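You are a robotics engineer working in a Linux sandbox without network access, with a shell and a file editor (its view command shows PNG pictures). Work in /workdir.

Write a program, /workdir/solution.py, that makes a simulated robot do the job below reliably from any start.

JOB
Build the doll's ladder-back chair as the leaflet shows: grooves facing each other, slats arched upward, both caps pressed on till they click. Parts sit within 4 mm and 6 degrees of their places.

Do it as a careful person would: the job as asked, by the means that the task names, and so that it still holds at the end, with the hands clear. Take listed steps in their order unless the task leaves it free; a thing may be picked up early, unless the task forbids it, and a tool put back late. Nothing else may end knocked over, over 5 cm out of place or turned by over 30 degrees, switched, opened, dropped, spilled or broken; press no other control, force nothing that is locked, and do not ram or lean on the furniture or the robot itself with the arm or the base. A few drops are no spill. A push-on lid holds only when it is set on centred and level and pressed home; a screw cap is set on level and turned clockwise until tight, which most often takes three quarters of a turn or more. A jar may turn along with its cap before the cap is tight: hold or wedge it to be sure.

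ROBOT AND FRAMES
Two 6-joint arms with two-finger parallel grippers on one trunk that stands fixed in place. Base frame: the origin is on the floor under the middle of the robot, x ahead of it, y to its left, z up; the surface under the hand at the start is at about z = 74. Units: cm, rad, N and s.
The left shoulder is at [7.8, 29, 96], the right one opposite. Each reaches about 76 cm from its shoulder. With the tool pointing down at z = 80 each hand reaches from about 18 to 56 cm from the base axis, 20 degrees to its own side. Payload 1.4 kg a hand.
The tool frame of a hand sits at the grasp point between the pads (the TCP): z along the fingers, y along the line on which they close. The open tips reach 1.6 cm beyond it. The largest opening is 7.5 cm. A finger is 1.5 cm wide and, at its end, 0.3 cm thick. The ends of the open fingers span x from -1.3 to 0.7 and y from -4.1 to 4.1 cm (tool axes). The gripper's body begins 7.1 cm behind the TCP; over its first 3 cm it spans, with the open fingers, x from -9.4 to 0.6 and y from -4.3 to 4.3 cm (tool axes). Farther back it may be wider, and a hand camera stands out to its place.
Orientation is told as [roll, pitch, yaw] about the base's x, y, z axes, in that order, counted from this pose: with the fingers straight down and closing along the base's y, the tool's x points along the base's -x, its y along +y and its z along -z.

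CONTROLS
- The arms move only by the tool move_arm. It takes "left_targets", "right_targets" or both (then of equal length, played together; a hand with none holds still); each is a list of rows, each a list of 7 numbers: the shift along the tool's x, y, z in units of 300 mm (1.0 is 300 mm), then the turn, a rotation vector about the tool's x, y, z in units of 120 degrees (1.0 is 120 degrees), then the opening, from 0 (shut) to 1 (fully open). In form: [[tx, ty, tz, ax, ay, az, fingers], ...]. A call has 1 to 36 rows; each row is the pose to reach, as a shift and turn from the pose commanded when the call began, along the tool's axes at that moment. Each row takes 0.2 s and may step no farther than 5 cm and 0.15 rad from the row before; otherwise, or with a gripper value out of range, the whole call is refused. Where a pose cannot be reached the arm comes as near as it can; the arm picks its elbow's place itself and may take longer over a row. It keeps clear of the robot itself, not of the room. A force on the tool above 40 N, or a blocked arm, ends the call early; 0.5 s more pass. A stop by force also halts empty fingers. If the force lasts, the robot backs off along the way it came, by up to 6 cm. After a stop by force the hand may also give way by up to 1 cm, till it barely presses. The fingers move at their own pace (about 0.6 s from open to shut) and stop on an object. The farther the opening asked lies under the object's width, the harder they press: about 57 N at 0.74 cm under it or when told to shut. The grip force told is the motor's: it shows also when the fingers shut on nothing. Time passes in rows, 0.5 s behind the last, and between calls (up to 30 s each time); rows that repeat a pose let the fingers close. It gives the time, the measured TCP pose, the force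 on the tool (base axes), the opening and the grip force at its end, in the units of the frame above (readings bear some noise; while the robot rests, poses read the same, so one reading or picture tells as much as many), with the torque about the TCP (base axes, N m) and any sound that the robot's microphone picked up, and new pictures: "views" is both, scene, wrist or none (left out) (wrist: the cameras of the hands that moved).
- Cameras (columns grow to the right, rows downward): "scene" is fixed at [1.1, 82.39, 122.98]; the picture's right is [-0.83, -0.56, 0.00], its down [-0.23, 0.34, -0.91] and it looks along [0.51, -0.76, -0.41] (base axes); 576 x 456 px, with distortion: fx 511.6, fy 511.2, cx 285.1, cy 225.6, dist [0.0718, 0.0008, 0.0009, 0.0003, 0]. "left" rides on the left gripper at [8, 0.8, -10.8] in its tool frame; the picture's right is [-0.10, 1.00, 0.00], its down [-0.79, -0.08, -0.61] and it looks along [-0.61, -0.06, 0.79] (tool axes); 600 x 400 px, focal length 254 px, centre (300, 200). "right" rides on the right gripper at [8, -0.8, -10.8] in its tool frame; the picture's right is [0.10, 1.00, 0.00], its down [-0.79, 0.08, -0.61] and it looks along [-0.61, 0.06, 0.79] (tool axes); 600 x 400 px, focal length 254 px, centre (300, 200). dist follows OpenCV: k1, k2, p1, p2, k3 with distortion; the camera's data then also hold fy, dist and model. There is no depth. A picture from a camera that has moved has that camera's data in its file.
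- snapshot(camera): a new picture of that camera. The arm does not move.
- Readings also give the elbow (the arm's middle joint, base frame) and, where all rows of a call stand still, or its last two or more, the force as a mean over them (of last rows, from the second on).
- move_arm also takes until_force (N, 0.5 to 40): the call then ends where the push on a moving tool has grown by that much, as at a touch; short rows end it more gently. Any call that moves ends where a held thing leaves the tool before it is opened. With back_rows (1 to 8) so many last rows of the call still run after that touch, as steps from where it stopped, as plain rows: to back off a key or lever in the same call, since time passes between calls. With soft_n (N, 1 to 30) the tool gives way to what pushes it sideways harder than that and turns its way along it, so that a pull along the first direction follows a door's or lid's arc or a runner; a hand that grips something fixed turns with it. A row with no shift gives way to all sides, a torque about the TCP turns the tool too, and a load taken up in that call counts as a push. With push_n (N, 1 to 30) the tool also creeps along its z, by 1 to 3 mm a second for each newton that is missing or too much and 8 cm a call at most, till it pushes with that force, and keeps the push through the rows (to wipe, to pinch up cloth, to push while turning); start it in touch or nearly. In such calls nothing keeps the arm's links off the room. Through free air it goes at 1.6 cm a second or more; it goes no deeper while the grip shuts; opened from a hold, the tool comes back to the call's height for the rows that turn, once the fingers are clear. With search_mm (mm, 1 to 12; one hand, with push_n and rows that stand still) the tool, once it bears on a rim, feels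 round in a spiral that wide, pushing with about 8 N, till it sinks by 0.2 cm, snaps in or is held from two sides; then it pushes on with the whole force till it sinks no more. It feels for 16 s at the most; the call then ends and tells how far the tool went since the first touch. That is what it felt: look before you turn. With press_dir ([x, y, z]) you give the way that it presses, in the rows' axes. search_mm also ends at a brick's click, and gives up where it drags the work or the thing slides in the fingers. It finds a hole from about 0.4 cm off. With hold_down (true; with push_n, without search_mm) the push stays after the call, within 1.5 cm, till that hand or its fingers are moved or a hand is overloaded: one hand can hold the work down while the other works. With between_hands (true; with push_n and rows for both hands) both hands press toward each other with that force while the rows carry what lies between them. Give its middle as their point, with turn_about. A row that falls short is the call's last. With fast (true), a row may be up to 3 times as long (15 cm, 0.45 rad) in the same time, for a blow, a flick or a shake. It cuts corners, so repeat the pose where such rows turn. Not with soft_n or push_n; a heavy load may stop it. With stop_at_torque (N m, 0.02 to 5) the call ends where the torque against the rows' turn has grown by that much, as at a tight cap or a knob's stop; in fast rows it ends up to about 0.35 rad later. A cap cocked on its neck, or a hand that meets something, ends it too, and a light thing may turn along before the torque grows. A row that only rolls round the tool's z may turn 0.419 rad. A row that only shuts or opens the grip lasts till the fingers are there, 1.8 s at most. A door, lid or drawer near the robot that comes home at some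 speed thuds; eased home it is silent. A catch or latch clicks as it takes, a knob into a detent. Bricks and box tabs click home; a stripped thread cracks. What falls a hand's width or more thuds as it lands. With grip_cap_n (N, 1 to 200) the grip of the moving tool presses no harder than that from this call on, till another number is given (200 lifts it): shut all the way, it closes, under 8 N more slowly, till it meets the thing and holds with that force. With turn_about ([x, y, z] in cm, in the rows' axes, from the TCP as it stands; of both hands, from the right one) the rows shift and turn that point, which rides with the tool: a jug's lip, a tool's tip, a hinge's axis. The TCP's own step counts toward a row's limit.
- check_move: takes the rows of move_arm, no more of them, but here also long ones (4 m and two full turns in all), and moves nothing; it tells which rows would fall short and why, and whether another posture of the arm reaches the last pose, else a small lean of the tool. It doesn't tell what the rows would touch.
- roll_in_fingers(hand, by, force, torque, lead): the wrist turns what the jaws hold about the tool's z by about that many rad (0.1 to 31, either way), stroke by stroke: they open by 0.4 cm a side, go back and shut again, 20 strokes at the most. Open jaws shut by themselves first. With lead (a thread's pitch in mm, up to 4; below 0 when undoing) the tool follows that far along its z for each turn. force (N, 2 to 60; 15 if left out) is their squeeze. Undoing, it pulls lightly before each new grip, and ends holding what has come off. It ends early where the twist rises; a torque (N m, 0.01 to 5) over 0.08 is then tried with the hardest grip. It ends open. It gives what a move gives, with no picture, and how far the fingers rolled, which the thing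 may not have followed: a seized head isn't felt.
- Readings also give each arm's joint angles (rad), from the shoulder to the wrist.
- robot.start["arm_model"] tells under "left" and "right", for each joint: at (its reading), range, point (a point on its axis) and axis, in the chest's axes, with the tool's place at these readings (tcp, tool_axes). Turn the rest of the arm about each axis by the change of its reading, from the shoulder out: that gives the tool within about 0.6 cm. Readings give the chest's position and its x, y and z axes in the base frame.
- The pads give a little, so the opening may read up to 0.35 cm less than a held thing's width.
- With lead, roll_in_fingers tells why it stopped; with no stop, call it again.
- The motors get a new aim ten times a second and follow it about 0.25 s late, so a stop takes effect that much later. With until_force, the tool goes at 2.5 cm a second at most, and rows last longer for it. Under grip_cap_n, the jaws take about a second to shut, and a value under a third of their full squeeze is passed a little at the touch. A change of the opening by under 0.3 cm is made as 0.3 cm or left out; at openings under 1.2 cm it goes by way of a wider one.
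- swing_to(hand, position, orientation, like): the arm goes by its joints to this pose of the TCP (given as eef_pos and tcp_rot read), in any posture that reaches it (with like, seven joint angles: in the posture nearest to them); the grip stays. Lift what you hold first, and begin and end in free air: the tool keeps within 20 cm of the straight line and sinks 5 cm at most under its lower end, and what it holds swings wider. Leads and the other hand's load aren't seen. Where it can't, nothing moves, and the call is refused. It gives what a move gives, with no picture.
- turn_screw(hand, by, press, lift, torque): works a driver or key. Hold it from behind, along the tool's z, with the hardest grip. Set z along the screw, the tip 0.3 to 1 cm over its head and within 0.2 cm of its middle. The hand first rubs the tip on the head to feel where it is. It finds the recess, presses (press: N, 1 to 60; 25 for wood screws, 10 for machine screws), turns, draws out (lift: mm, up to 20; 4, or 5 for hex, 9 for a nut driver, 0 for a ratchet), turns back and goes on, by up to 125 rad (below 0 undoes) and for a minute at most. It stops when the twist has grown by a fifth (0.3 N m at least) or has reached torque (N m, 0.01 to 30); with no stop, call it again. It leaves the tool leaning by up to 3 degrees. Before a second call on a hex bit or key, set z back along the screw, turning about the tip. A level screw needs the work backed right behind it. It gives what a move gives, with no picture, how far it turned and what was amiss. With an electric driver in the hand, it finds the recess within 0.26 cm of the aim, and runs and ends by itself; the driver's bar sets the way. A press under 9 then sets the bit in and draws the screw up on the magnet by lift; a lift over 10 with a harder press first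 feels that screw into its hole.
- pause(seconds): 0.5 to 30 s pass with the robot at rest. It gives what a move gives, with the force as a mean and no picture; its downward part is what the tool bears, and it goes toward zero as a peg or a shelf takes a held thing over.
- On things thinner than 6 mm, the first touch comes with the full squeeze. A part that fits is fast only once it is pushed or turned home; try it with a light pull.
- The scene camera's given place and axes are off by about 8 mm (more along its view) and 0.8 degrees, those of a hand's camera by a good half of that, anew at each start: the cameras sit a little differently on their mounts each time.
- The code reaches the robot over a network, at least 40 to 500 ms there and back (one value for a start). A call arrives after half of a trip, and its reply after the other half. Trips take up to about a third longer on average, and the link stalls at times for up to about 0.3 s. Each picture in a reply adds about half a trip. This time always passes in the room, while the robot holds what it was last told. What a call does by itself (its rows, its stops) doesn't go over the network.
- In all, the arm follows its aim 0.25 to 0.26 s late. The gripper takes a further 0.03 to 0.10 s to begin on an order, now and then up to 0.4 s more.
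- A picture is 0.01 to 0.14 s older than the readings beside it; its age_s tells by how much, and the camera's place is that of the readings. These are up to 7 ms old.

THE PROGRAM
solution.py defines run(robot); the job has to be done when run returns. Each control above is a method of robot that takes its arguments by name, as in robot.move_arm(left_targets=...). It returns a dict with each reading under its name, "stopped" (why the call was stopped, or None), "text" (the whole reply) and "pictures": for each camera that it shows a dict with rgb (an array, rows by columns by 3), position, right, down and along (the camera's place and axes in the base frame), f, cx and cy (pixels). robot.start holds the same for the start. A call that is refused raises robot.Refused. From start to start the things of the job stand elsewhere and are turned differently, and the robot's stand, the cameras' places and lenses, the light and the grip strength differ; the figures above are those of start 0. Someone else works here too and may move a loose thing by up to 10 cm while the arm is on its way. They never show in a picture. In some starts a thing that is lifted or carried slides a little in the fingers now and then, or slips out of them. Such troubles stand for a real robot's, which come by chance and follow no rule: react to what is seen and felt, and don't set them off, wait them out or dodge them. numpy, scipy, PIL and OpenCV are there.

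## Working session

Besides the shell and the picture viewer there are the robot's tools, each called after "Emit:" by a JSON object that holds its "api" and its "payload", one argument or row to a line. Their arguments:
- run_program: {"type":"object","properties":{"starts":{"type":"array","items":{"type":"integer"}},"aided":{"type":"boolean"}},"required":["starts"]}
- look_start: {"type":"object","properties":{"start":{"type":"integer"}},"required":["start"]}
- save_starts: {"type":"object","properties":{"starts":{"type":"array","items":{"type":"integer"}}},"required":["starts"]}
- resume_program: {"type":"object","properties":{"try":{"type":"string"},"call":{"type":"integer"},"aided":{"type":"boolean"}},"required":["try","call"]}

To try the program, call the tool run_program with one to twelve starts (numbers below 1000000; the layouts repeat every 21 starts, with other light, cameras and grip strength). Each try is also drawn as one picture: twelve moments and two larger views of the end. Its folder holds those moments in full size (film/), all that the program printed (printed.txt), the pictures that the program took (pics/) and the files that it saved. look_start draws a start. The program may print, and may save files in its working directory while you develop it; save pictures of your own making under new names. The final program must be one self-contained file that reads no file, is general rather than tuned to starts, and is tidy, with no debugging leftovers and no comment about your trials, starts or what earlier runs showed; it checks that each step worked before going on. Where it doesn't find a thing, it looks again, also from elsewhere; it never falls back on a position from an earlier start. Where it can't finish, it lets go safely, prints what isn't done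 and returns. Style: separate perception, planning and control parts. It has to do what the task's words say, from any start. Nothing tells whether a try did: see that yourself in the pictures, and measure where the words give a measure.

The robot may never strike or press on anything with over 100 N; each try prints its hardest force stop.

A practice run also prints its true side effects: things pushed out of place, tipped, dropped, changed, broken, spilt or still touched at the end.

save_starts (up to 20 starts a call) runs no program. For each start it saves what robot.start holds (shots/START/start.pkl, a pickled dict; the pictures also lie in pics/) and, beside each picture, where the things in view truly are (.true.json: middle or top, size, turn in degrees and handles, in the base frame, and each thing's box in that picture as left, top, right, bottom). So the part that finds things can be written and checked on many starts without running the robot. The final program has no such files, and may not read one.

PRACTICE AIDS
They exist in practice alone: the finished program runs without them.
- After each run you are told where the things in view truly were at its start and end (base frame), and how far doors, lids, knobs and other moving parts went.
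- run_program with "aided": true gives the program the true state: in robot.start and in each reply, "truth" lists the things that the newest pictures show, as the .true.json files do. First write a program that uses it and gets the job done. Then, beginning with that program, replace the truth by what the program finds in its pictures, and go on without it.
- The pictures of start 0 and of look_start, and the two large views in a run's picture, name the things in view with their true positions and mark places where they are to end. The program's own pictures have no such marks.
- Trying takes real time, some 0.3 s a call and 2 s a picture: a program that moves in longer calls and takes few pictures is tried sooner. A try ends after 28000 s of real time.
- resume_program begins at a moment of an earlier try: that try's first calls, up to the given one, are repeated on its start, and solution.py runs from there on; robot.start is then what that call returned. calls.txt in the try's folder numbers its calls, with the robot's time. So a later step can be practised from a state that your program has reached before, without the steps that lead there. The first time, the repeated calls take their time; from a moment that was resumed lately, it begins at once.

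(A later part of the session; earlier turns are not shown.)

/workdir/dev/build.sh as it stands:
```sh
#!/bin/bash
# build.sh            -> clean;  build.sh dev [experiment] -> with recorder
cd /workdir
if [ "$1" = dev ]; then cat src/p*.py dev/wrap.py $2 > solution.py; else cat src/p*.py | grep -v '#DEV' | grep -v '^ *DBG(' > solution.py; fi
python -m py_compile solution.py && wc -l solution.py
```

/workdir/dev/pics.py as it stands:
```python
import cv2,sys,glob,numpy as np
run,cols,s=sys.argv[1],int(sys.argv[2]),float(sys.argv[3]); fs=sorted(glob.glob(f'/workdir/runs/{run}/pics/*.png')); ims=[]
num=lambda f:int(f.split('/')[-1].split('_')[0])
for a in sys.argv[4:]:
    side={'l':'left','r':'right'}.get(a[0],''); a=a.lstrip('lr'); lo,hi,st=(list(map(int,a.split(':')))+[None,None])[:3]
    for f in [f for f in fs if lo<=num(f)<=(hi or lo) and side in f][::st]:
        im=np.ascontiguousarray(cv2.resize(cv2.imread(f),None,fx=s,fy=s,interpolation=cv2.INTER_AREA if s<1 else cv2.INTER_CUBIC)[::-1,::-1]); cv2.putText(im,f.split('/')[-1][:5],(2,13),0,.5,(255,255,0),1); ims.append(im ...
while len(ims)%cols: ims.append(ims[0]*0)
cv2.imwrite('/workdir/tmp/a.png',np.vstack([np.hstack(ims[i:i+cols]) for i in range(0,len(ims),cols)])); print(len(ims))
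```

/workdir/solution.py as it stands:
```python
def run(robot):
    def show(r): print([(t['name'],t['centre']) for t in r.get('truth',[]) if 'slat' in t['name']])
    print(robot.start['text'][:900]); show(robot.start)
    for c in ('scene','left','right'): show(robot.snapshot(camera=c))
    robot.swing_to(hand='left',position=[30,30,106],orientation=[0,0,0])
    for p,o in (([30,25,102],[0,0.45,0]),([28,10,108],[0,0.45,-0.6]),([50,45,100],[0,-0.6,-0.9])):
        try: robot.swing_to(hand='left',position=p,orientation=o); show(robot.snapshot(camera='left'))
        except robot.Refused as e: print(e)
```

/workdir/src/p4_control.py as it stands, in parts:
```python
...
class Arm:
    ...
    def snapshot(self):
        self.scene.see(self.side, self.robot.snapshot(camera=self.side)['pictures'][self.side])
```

Emit:
{"api": "resume_program", "payload": {
  "try": "025_start114",
  "call": 115,
  "aided": true
}}

```text
start 114: the program crashed; ended at 294 s after 4 calls; force stops 0; side effects: none; picture: runs/026_start114/film.png
truly, at the start (base frame, cm): doll chair frame middle [50.6, -7.1, 78.2], turned -100.0 degrees; grooved post middle [52.0, 22.0, 82.6], turned -176.0 degrees; grooved post middle [53.7, -25.1, 82.6], turned 171.0 degrees; arched slat middle [38.3, 32.1, 76.6], turned -86.0 degrees; arched slat middle [45.3, 32.6, 76.6], turned -86.0 degrees; arched slat middle [52.3, 33.0, 76.6], turned -86.0 degrees; seat pad middle [43.3, -39.3, 75.7], turned -100.0 degrees; post cap middle [57.1, 32.7, 76.0], turned -130.0 degrees; post cap middle [40.7, -28.6, 76.0], turned -124.0 degrees; parts board middle [46.8, -30.1, 75.3], turned -99.0 degrees; parts board middle [45.6, 27.6, 75.3], turned -86.0 degrees
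truly, at the end (base frame, cm): doll chair frame middle [36.7, 0.6, 78.2], turned -74.0 degrees; grooved post middle [41.3, -2.5, 88.4], turned 106.0 degrees; grooved post middle [39.0, 5.6, 88.4], turned -75.0 degrees; arched slat middle [38.2, 32.1, 76.6], turned -87.0 degrees; arched slat middle [45.2, 32.6, 76.6], turned -87.0 degrees; seat pad middle [43.3, -39.2, 75.7], turned -100.0 degrees; post cap middle [57.0, 32.6, 76.0], turned -130.0 degrees; post cap middle [40.6, -28.6, 76.0], turned -124.0 degrees; parts board middle [45.5, 27.6, 75.3], turned -87.0 degrees; parts board middle [46.8, -30.1, 75.3], turned -99.0 degrees
time_s: 292.2
left_eef_pos: [32.58, 18.72, 95.28]
left_tcp_rot: [0.068, -0.145, 0.031]
left_contact_force: [-0.5, 0.1, -1.3]
left_wrist_torque: [0.02, -0.01, 0.01]
left_width: 0.0
left_grasp_force: 40.6
left_joint angles: [0.407, 0.124, 0.0, 1.785, 1.127, 1.693, 0.436]
left_elbow: [10.79, 27.91, 122.21]
right_eef_pos: [28.06, -25.65, 104.06]
right_tcp_rot: [0.005, -0.237, 0.087]
right_contact_force: [-0.1, 0.2, 0.4]
right_wrist_torque: [0.03, -0.02, -0.02]
right_width: 0.0
right_grasp_force: 40.7
right_joint angles: [0.19, -0.201, 0.0, 1.749, 1.358, 1.59, 0.099]
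right_elbow: [2.81, -30.61, 121.9]
left joints allow a turn about the tool's z of: [2.618, -1.571]
chest position: [0.01, -0.0, 96.0]
chest axes: [[1.0, 0.0, 0.0], [0.0, 1.0, 0.0], [0.0, 0.0, 1.0]]
heard: thud
stopped in row 28 (left hand): the held thing left the tool; the commanded pose is now the measured one
[('arched slat', [38.2, 32.1, 76.6]), ('arched slat', [45.2, 32.6, 76.6]), ('arched slat', [15.8, 12.6, 54.8])]
[('arched slat', [38.2, 32.1, 76.6]), ('arched slat', [45.2, 32.6, 76.6]), ('arched slat', [15.5, 15.2, 6.1])]
[('arched slat', [38.2, 32.1, 76.6]), ('arched slat', [45.2, 32.6, 76.6]), ('arched slat', [16.9, 16.1, 4.8])]
[('arched slat', [38.2, 32.1, 76.6]), ('arched slat', [45.2, 32.6, 76.6])]
Traceback (most recent call last):
  File "solution.py", line 5, in run
    robot.swing_to(hand='left',position=[30,30,106],orientation=[0,0,0])
    ~~~~~~~~~~~~~~^^^^^^^^^^^^^^^^^^^^^^^^^^^^^^^^^^^^^^^^^^^^^^^^^^^^^^
Refused: it found no way there; nothing moved
```

```bash
cd /workdir; dev/build.sh; cd dev; python pics.py 025_start117 4 0.62 394:395 399:400 410:412 416:417 423:424 432:433 438:439 481:482
```

```text
2459 solution.py
16
```

View /workdir/tmp/a.png

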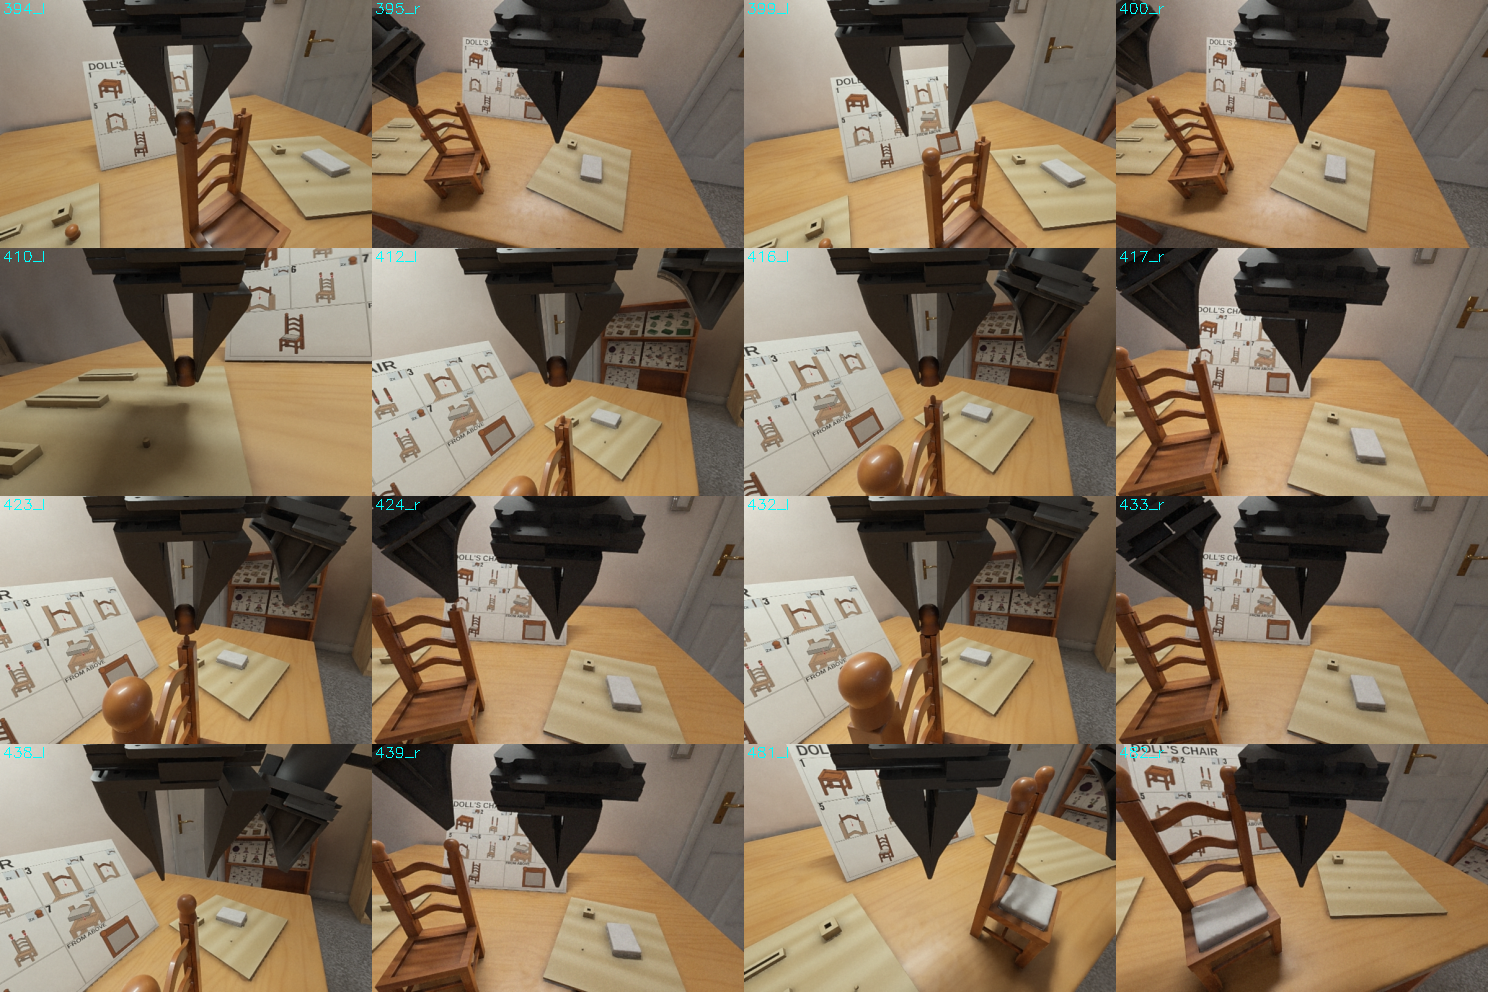

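```bash
cd /workdir/dev; python - <<'E'
import cv2,numpy as np
d='/workdir/runs/025_start117/pics/'
def c(n,x,y,r,s):
    im=np.ascontiguousarray(cv2.imread(d+n+'.png')[::-1,::-1]); im=cv2.getRectSubPix(im,(2*r,2*r),(x,y)); im=(255*(im/255.)**.65).astype(np.uint8); im=cv2.resize(im,(s,s),interpolation=cv2.INTER_CUBIC); cv2.putText(im,n,(2,13),0,.5,(255,255,0),1); return im
a=np.hstack([c('%d_left'%n,297,205,45,250) for n in (377,381,385,388,391,394)])
b=np.hstack([c('%d_right'%n,75,165,35,250) for n in (382,386,389,392,395,400)])
e=np.hstack([c('481_left',450,85,45,250),c('482_right',35,70,45,250),c('432_left',200,330,90,250),c('432_left',297,205,45,250),c('358_left',300,220,150,250),c('375_left',297,240,70,250)])
cv2.imwrite('../tmp/a.png',np.vstack([a,b,e]))
E
grep -h -E 'press|heard: snap' ../runs/023_start{58,59,60,61,66}/dbg.txt | cut -c1-110
```

```text
[283] press [4] [-0.03  0.05 14.95] [0.8 0.7 4.8] 0.12 0.17 0.05
[286] press [9] [-0.03  0.05 14.94] [ 0.9 -0.4  8.6] 0.8 0.23 0.06
[287]     heard: snap
[321] press [4] [-0.06 -0.02 14.94] [ 1.2 -0.8  4.7] 0.66 0.1 0.11
[324] press [9] [-0.06 -0.03 14.93] [-0.3  0.8  9.1] 1.03 0.16 0.15
[325]     heard: snap
[331] press [4] [-0.06 -0.02 14.94] [ 0.5 -0.7  5.2] 0.7 0.04 0.17
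[334] press [9] [-0.06 -0.02 14.94] [0.6 0.  8.4] 1.33 0.11 0.19
[335]     heard: snap
[369] press [4] [-0.04  0.05 14.98] [0.2 0.7 3.9] 0.33 0.45 0.17
[372] press [9] [-0.04  0.04 14.94] [0.8 1.  8.9] 0.35 0.25 0.15
[373]     heard: snap
[296] press [4] [-0.03 -0.02 14.94] [ 1.1 -0.9  5.6] 0.17 0.19 0.16
[299] press [9] [-0.05 -0.04 14.93] [-0.2  0.4  8.4] 0.68 0.35 0.25
[300]     heard: snap
[336] press [4] [-0.    0.05 14.95] [0.9 1.1 4.8] 0.36 0.08 0.08
[339] press [9] [ 0.01  0.08 14.94] [ 1.3 -0.1  8.7] 1.0 0.44 0.2
[340]     heard: snap
[291] press [4] [-0.03  0.02 14.94] [0.8 1.2 5. ] 0.14 0.39 0.12
[294] press [9] [-0.03  0.02 14.94] [ 0.  -0.1  7.9] 0.99 0.41 0.16
[295]     heard: snap
[335] press [4] [-0.07 -0.08 15.06] [ 0.5 -0.3  5.4] 1.21 1.15 1.01
[338] press [9] [-0.07 -0.07 15.01] [ 0.7 -0.7  9.3] 1.26 0.71 0.85
[339]     heard: snap
[346] press [4] [-0.09 -0.06 15.02] [-0.6 -0.1  3.8] 2.23 0.97 0.47
[349] press [9] [-0.18 -0.11 15.11] [-0.7  0.   8. ] 2.26 0.34 0.32
[350]     heard: snap
[402] press [1] [ 0.03 -0.14 14.73] [-0.1 -0.5  2.8] 0.97 0.26 0.22
[407] TROUBLE the cap has yet to be pressed home 
[432] press [4] [ 0.02  0.01 14.88] [-0.3 -0.3  5.3] 0.86 0.29 0.11
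[435] press [9] [ 0.02  0.02 14.9 ] [1.2 1.4 8.4] 1.7 0.34 0.13
[436]     heard: snap
```

View /workdir/tmp/a.png

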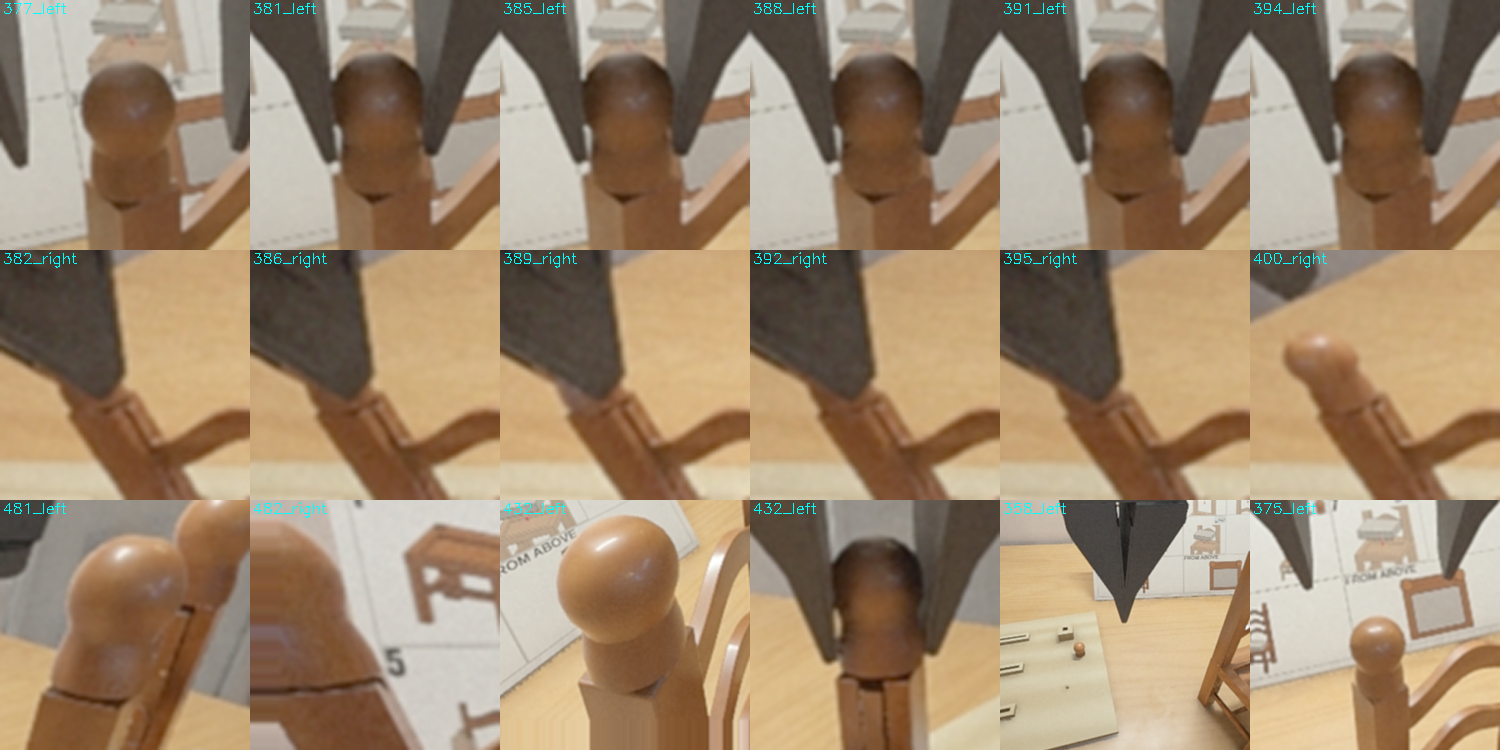

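```bash
cd /workdir; cat > solution.py <<'E'
import numpy as np
def run(robot):
    def show(r): print([(t['name'],t['centre'],t.get('tilt'),t['foot_top_z']) for t in r.get('truth',[]) if t['centre'][2]>77 and 'slat' not in t['name']])
    print([l for l in robot.start['text'].split('\n') if l[:5] not in('right','chest')]); show(robot.snapshot(camera='left'))
E
```

```text
(no output)
```

Emit:
{"api": "resume_program", "payload": {
  "try": "025_start117",
  "call": 385,
  "aided": true
}}

```text
start 117: the program ran to its end; ended at 920 s after 1 calls; force stops 0; side effects: dollchair cap0 is still touched; picture: runs/027_start117/film.png
truly, at the start (base frame, cm): doll chair frame middle [55.2, -1.4, 78.2], turned 25.0 degrees; grooved post middle [52.5, 26.4, 82.6], turned -170.0 degrees; grooved post middle [53.8, -26.0, 82.6], turned 166.0 degrees; arched slat middle [37.8, 35.0, 76.6], turned -80.0 degrees; arched slat middle [44.7, 36.2, 76.6], turned -80.0 degrees; arched slat middle [51.5, 37.4, 76.6], turned -80.0 degrees; seat pad middle [45.9, -32.4, 75.7], turned -2.0 degrees; post cap middle [47.9, 23.4, 76.0], turned -14.0 degrees; post cap middle [49.0, -13.1, 75.2], turned -82.0 degrees; parts board middle [45.5, 31.3, 75.3], turned -80.0 degrees; parts board middle [46.6, -30.5, 75.3], turned -104.0 degrees
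truly, at the end (base frame, cm): doll chair frame middle [36.1, 0.1, 78.2], turned -72.0 degrees; grooved post middle [40.9, -2.8, 88.4], turned 108.0 degrees; grooved post middle [38.2, 5.2, 88.4], turned -71.0 degrees; arched slat middle [39.6, 1.2, 93.5], turned -72.0 degrees; arched slat middle [39.5, 1.2, 89.9], turned -72.0 degrees; arched slat middle [39.5, 1.3, 86.3], turned -72.0 degrees; seat pad middle [45.9, -32.3, 75.7], turned -2.0 degrees; post cap middle [40.8, -2.8, 96.8], turned -90.0 degrees; post cap middle [38.2, 5.2, 96.9], turned 117.0 degrees; parts board middle [46.5, -30.4, 75.3], turned -104.0 degrees; leaflet middle [73.6, 0.9, 87.3], turned -90.0 degrees; parts board middle [44.9, 31.3, 75.3], turned -80.0 degrees
['time_s: 919.0', 'left_eef_pos: [40.51, -2.04, 97.04]', 'left_tcp_rot: [-0.021, -0.579, -0.889]', 'left_contact_force: [1.1, 0.0, 8.3]', 'left_mean force: [0.79, -0.43, 9.3]', 'left_wrist_torque: [-0.02, 0.0, 0.01]', 'left_width: 1.71', 'left_grasp_force: 49.8', 'left_joint angles: [0.723, 0.412, 0.0, 1.424, 0.737, 1.459, -0.14]', 'left_elbow: [15.4, 21.71, 120.19]', "left joints allow a turn about the tool's z of: [1.92, -2.269]"]
[('doll chair frame', [36.1, 0.1, 78.2], 0, [74.0, 82.5]), ('grooved post', [40.9, -2.8, 88.4], 0, [80.6, 96.3]), ('grooved post', [38.2, 5.2, 88.4], 0, [80.6, 96.3]), ('post cap', [40.8, -2.8, 96.8], 1, [95.6, 98.1]), ('post cap', [38.2, 5.2, 96.9], 0, [95.6, 98.1]), ('leaflet', [73.6, 0.9, 87.3], 0, [74.0, 100.5])]
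```

```bash
cd /workdir; ls; wc -l src/*.py; cat dev/build.sh; cat src/p6_job.py
```

```text
__pycache__
bak
dev
pics
runs
shots
solution.py
src
src_v1
start0
tmp
   136 src/p0_geometry.py
   247 src/p1_models.py
    62 src/p1b_kin.py
   471 src/p2_perception.py
   332 src/p2b_scene.py
   448 src/p3b_planner.py
   177 src/p4_control.py
   310 src/p5_handling.py
   307 src/p6_job.py
  2490 total
#!/bin/bash
# build.sh            -> clean;  build.sh dev [experiment] -> with recorder
cd /workdir
if [ "$1" = dev ]; then cat src/p*.py dev/wrap.py $2 > solution.py; else cat src/p*.py | grep -v '#DEV' | grep -v '^ *DBG(' > solution.py; fi
python -m py_compile solution.py && wc -l solution.py


# =============================================================================
# The job
# =============================================================================

class Builder(Handler):
    """Carries out the leaflet's steps and checks each of them."""

    PATIENCE = 10           # setbacks with one part before it gives up

    def __init__(self, robot):
        super().__init__(robot)
        self.done, self.clicked = [], []

    def to_do(self):
        """The parts that are not yet done, in the leaflet's order; of like ones, any that is under way comes first."""
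        scene = self.scene

        def rank(part):
            return not part.held, not scene.fitted([part]), part.parent is not None

        return [part for parts in (scene.posts, scene.slats, scene.caps, [scene.pad])
                for part in sorted(parts, key=rank) if part not in self.done]

    def sits(self, part, near=0.3, square=4.0):
        """Whether a part is seen in its place, within a distance and an angle."""
        distance, angle = self.scene.misfit(part)
        DBG('sits', part.kind, distance, angle, part.kind == 'slat' and self.scene.bite(part), *self.scene.report)
        return distance < near and angle < square

    def withdraw(self, arm, way):
        """Takes an opened hand away from the chair and looks how that stands."""
        scene = self.scene
        arm.glide(shift(*way) @ arm.tcp, 1.2)
        scene.put(self.frame, None, on_table(self.frame.world), flat(0.4, 3))
        for post in scene.fitted(scene.posts):
            scene.jolt(post)
        return self.look()

    def fit_post(self, post):
        inside, places = bool(self.scene.fitted([post])), [place for _, place in self.scene.places(post)]
        arm, number = self.take(post, places, 0.0 if inside else 3.0)
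        place = places[number]
        mating = Mating(post, (0, 0, 0), pose(place[:3, :3], 0), self.frame, place[:3, 3] + TENON * Z)
        if not inside:
            self.offer(arm, mating, 35)
            self.engage(arm, [mating], 0.3)
        for force in (2, 5, 9, 14):
            arm.press(post.position, mating.tool(z=-TENON), force)
            self.observe(arm, 1.0)
            DBG('seat', mating.offset, arm.force)
            if mating.offset[2] < 0.12 - TENON:
                break
        arm.press(post.position, mating.tool(z=mating.offset[2]), 0)
        if mating.offset[2] > -TENON / 2:
            raise Trouble('the post jams in its socket')
        self.let_go(arm, self.frame, place, spread(0.02, 0.02, 0.2, 0.7, 0.7, 1.5), 2.8)
        if post in self.withdraw(arm, 8.5 * Z) or not self.sits(post):
            raise Trouble('the post is not home in its socket')

    def face_chair(self):
        """Brings the right hand's camera square before the chair's back."""
        back = apply(self.frame.world, [apply(rung, (x, -1, 2)) for rung in RUNGS for x in (-2.5, 2.5)])
        self.reach(self.arms['right'], self.planner.viewpoint('right', back, 25, heading(self.frame.world[:3, 0])), 0.0)
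        return back

    def surround_chair(self):
        """Brings both cameras to where they see the chair from two sides."""
        self.watch(self.arms['right'], self.face_chair(), 30)

    def locate(self, part, options):
        """Looks at which of some poses in the chair a part has come to rest. Tells whether that is its place."""
        scene = self.scene
        if self.frame in self.look(things=[thing for thing in scene.known() if thing is not part]):
            raise Trouble('the frame is not where it was')
        if scene.choose(part, options)[0] < scene.FAIR_MATCH:
            scene.forget(part)
            raise Trouble(f'the {part.kind} is not in the chair')
        return self.sits(part, 0.25, 3.0) if part.kind == 'pad' else self.sits(part)

    def fit_slat(self, slat):
        scene = self.scene
        if not scene.fitted([slat]):
            self.thread_slat(slat)
        for _ in range(4):
            self.face_chair()
            down = self.locate(slat, scene.in_grooves(slat))
            wedged = not scene.grooved(slat)
            if wedged and not scene.fitted(scene.caps) and self.planner.picks(slat, grasps_for('slat')):
                self.thread_slat(slat)
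            elif down:
                return
            else:
                self.push_down(slat)
        raise Trouble('the slat sticks in the grooves')

    def thread_slat(self, slat):
        """Enters a slat's ends into the grooves, one after the other, slides it down and lets go."""
        scene, rung = self.scene, self.scene.places(slat)[0][1]
        places = [raised(GROOVES_TOP, 3.5) @ way for way in EITHER_WAY]
        arm, number = self.take(slat, places, 4.5 if scene.fitted([slat]) else 2.0)
        way = EITHER_WAY[number]
        ahead = int(np.sign((way @ inverse(slat.T))[0, 2]))
        matings = []
        for m in (ahead, -ahead):
            post, = (post for post in scene.posts if post.T[0, 3] * m > 0)
            end = apply(way, m * SLAT_OUTER * X)
            matings.append(Mating(slat, end, turn(Y, 6 * ahead) @ way, post, (0.44, 0, POST_TOP)))
        sliding, aside = Mating(slat, (0, 0, 0), way, self.frame, GROOVES_TOP[:3, 3]), -0.12 * ahead
        self.offer(arm, matings[0], 25)
        for _ in range(5):
            self.engage(arm, matings, leeway=0.26)
            deepest = self.planner.deepest(arm.side, sliding.tool(), 1.0, GROOVES_TOP[2, 3] - rung[2, 3])
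            # The posts give way to a slat that is led off the middle, so it is steered by sight, stage by stage.
            for depth in np.linspace(1.0, deepest, 3):
                arm.glide(sliding.tool(x=aside, z=-depth))
                self.observe(arm, 1.0)
                DBG('slid', depth, sliding.offset, scene.bite(slat), float(aside), arm.force)
                aside = np.clip(aside - 0.8 * sliding.offset[0], -0.5, 0.5)
            if scene.grooved(slat):
                self.let_go(arm, self.frame, rung @ way, spread(0.05, 0.05, 0.1, 0.7, 0.7, 0.7), 1.6)
                with scene.ignoring(slat):
                    self.withdraw(arm, (deepest + 1.5) * Z)
                return
            arm.glide(sliding.tool(z=2.0))
            self.verify(arm, 1.0)
        raise Trouble('an end of the slat keeps missing its groove')

    def push_down(self, slat):
        """Sets the shut fingertips on a slat that sticks in the grooves and pushes it down."""
        place = self.scene.places(slat)[0][1]
        with self.scene.ignoring(slat):
            choice = self.planner.transfer(slat, pokes_at(slat_band(0)[1] * Z), [self.frame.world @ place])
        if choice is None:
            raise Trouble('no hand gets at the slat')
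        arm, poke = self.arms[choice[0]], choice[1]
        DBG('poke', arm.side, tw(poke.T))
        if self.approach(arm, slat, poke):
            start, depth = slat.world @ poke.T, slat.T[2, 3] - place[2, 3] + 0.3
            arm.glide(raised(start, -depth), 0.3)
            arm.press(apply(arm.tcp, 1.6 * Z), raised(start, -depth), 2)
            self.scene.put(slat, self.frame, place, spread(0.1, 0.1, 0.2, 3, 2, 2))
            self.withdraw(arm, (depth + 3) * Z)

    def fit_cap(self, cap):
        inside, places = bool(self.scene.fitted([cap])), self.scene.places(cap)
        if inside and cap.parent in self.clicked:
            return
        arm, number = self.take(cap, [post.T @ place for post, place in places], 0.0 if inside else 2.0)
        post, place = places[number]
        if not inside:
            mating = Mating(cap, (0, 0, 0), turn(Z, heading((post.T @ place)[:3, 0])), post, PIN_TOP * Z)
            self.offer(arm, mating, 15)
            self.engage(arm, [mating])
        try:
            self.press_cap(arm, post, self.scene.places(post)[0][1] @ place)
        finally:
            if arm.load:
                self.let_go(arm, post, place, spread(0.03, 0.03, 0.1, 1, 1))
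        if cap in self.withdraw(arm, 4 * Z):
            raise Trouble('the cap is not on its pin')
        if post not in self.clicked:
            raise Trouble('the cap has yet to be pressed home')

    def press_cap(self, arm, post, home):
        """Presses the cap in hand straight down, ever harder till it clicks. One held from the side is only set on.

        Sounds are heard only during a call, so the push comes in strokes. A cap that bears the hardest one is home.
        """
        cap, arm.clicked = arm.load, False
        home = on_table(self.frame.world) @ home
        goal = home @ inverse(cap.T)
        for forces in ([4], [9], [18, 9], [23, 9], [28]) if held_from_above(cap) else ([1],):
            goal = shift(*apply(home, BALL_Z * Z) - apply(goal @ cap.T, BALL_Z * Z)) @ goal
            arm.press(cap.position, goal, *forces)
            if arm.clicked:
                break
            self.verify(arm, 1.0)
            DBG('press', forces, cap.seen_from(post)[:3, 3], arm.force, tilt(cap.seen_from(post)), tilt(post.world), tilt(self.frame.world))
            if tilt(self.frame.world) > 3 or gap(cap.world, post.world @ ON_PIN)[0] > 0.7:
                raise Trouble('the cap does not go down straight')
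        if arm.clicked or arm.force[2] > 24:
            self.clicked.append(post)
        arm.press(cap.position, goal, 0)

    def fit_pad(self, pad):
        if not self.scene.fitted([pad]):
            self.lay_in_pad(pad)
        for _ in range(4):
            self.surround_chair()
            if self.locate(pad, self.scene.in_seat()):
                return
            self.nudge_pad(pad)
        raise Trouble('the pad does not lie flat in the seat')

    def lay_in_pad(self, pad):
        """Sets the pad against the front of the recess, with the hand leaning away from the back, and lets it sink."""
        front, lean = (0, RECESS_Y[0] + 0.2, SEAT_Z), turn(X, 15)
        arm, number = self.take(pad, [shift(*front) @ lean @ shift(y=PAD_Y) @ way for way in EITHER_WAY], 2.0)
        way = EITHER_WAY[number]
        mating = Mating(pad, apply(way, -PAD_Y * Y), lean @ way, self.frame, front)
        self.offer(arm, mating, 40)
        self.engage(arm, [mating], 0.2)
        arm.glide(mating.tool(y=-0.75, z=-0.35), 0.15)
        self.observe(arm, 1.0); DBG('pull', mating.offset, tilt(self.frame.world))  #DEV
        self.let_go(arm, self.frame, SEAT @ way, spread(0.05, 0.1, 0.2, 4, 1, 1), 0.8)
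        self.withdraw(arm, -4 * arm.tcp[:3, 2])

    def nudge_pad(self, pad):
        """Pushes the pad, with one finger, off the rim on which it has caught."""
        underside = apply(inverse(SEAT) @ pad.seen_from(self.frame), corners((-PAD_X, PAD_X), (-PAD_Y, PAD_Y), [0]))
        outward = max((X, -X, Y, -Y),
                      key=lambda way: np.sort(underside @ way)[2:].mean() - abs(way) @ (PAD_X, PAD_Y, 0))
        overlap = (underside @ outward).max() - abs(outward) @ (PAD_X, PAD_Y, 0)
        # Behind the pad, the hand only just spans the pad and the seat's front.
        run_up = overlap / 2 + 0.2 if outward is Y else overlap + 0.45
        beside = apply(SEAT, outward * (PAD_X + 0.8, PAD_Y, 0) + run_up * outward + 1.1 * Z)
        above = [self.frame.world @ shift(z=1.8)]
        options = [(hook.cost + self.planner.best_place(side, hook, above, 0.3)[0], side, hook)
                   for side in SIDES for hook in hooks_at(beside)]
        cost, side, hook = min(options, key=lambda option: option[0])
        DBG('nudge', outward, float(overlap), float(cost), side, tw(hook.T))
        if cost == np.inf:
            raise Trouble('no hand gets at the pad')
        arm = self.arms[side]
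        if self.approach(arm, self.frame, hook._replace(T=raised(hook.T, 1.8) @ shift(z=0.4)), True):
            stands = self.frame.world
            for step in (0 * Z, -(run_up + 0.7) * outward, 0.5 * outward, 0.3 * outward + Z):
                arm.glide(stands @ shift(*step) @ hook.T, 0.2)
            self.scene.put(pad, *self.scene.in_seat()[0])
            self.withdraw(arm, -5 * arm.tcp[:3, 2])

    def inspect(self):
        """Looks from two sides whether all that was put in is still in its place."""
        scene = self.scene
        for part in self.done:
            scene.loosen(part, loose(0.1, 1))
        self.surround_chair()
        if self.frame in self.look():
            raise Trouble('the frame is not where it was')
        DBG('inspect', [(part.kind[:2], int(100 * (scene.match(scene.views.values(), part) or 0))) for part in self.done])
        for part in self.done:
            if (scene.match(scene.views.values(), part) or 1.0) < scene.SURE_MATCH - 0.02:
                scene.forget(part)
        gone = [part for part in self.done if not part.known or (part.kind != 'cap' and not self.sits(part, 0.4, 6.0))]
        scene.doubted -= set(self.done)
        self.done = [part for part in self.done if part not in gone]
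        for part in gone:
            raise Trouble(f'the {part.kind} has left its place')

    def back_off(self, empty_hands):
        """Takes the hands to their resting places, the freer one first, and, if so told, lays down what they hold."""
        for arm in 2 * sorted(self.arms.values(), key=self.cramped):
            try:
                if arm.load is self.frame:
                    self.set_down(arm, on_table(self.frame.world))
                self.lift_clear(arm)
                self.rest(arm)
                arm.anchor()
                if arm.load and empty_hands:
                    self.lay_down(arm)
            except SETBACKS as trouble:
                DBG('TROUBLE in back_off', trouble, '' if isinstance(trouble, Trouble) else __import__('traceback').format_exc())
                print(f'Setback: {trouble}.')

    def work(self):
        """Goes on from wherever the job stands till it is finished."""
        scene = self.scene
        steps = {'post': self.fit_post, 'slat': self.fit_slat, 'cap': self.fit_cap, 'pad': self.fit_pad}
        self.survey(scene.setting + [self.frame] + self.to_do())
        scene.doubted |= set(self.done)
        while self.to_do():
            part = self.to_do()[0]
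            if part in scene.doubted and part.parent is None:
                scene.forget(part)
                self.survey([self.frame, part])
            for thing in (self.frame, part):
                if not thing.known:
                    raise Trouble(f'the {thing.kind} is nowhere to be seen')
            if scene.doubted & set(self.done) and not part.held:
                self.inspect()
            steps[part.kind](part)
            self.done.append(part)
            scene.doubted.discard(part)
        self.inspect()

    def build(self):
        self.scene.calibrate()
        setbacks = []           # for each setback, how many parts were done by then
        while (stuck := setbacks.count(len(self.done))) < self.PATIENCE:
            try:
                self.planner.whim = 2.0 * max(0, stuck - 1)
                self.work()
                break
            except SETBACKS as trouble:
                DBG('TROUBLE', trouble, '' if isinstance(trouble, Trouble) else __import__('traceback').format_exc())
                print(f'Setback: {trouble}.')
                setbacks.append(len(self.done))
                self.back_off(setbacks.count(len(self.done)) in (self.PATIENCE // 2, self.PATIENCE))
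        self.back_off(True)
        missing = ', '.join(part.kind for part in self.to_do())
        print(f'Not done: {missing}.' if missing else 'The chair is built.')


def run(robot):
    Builder(robot).build()
```

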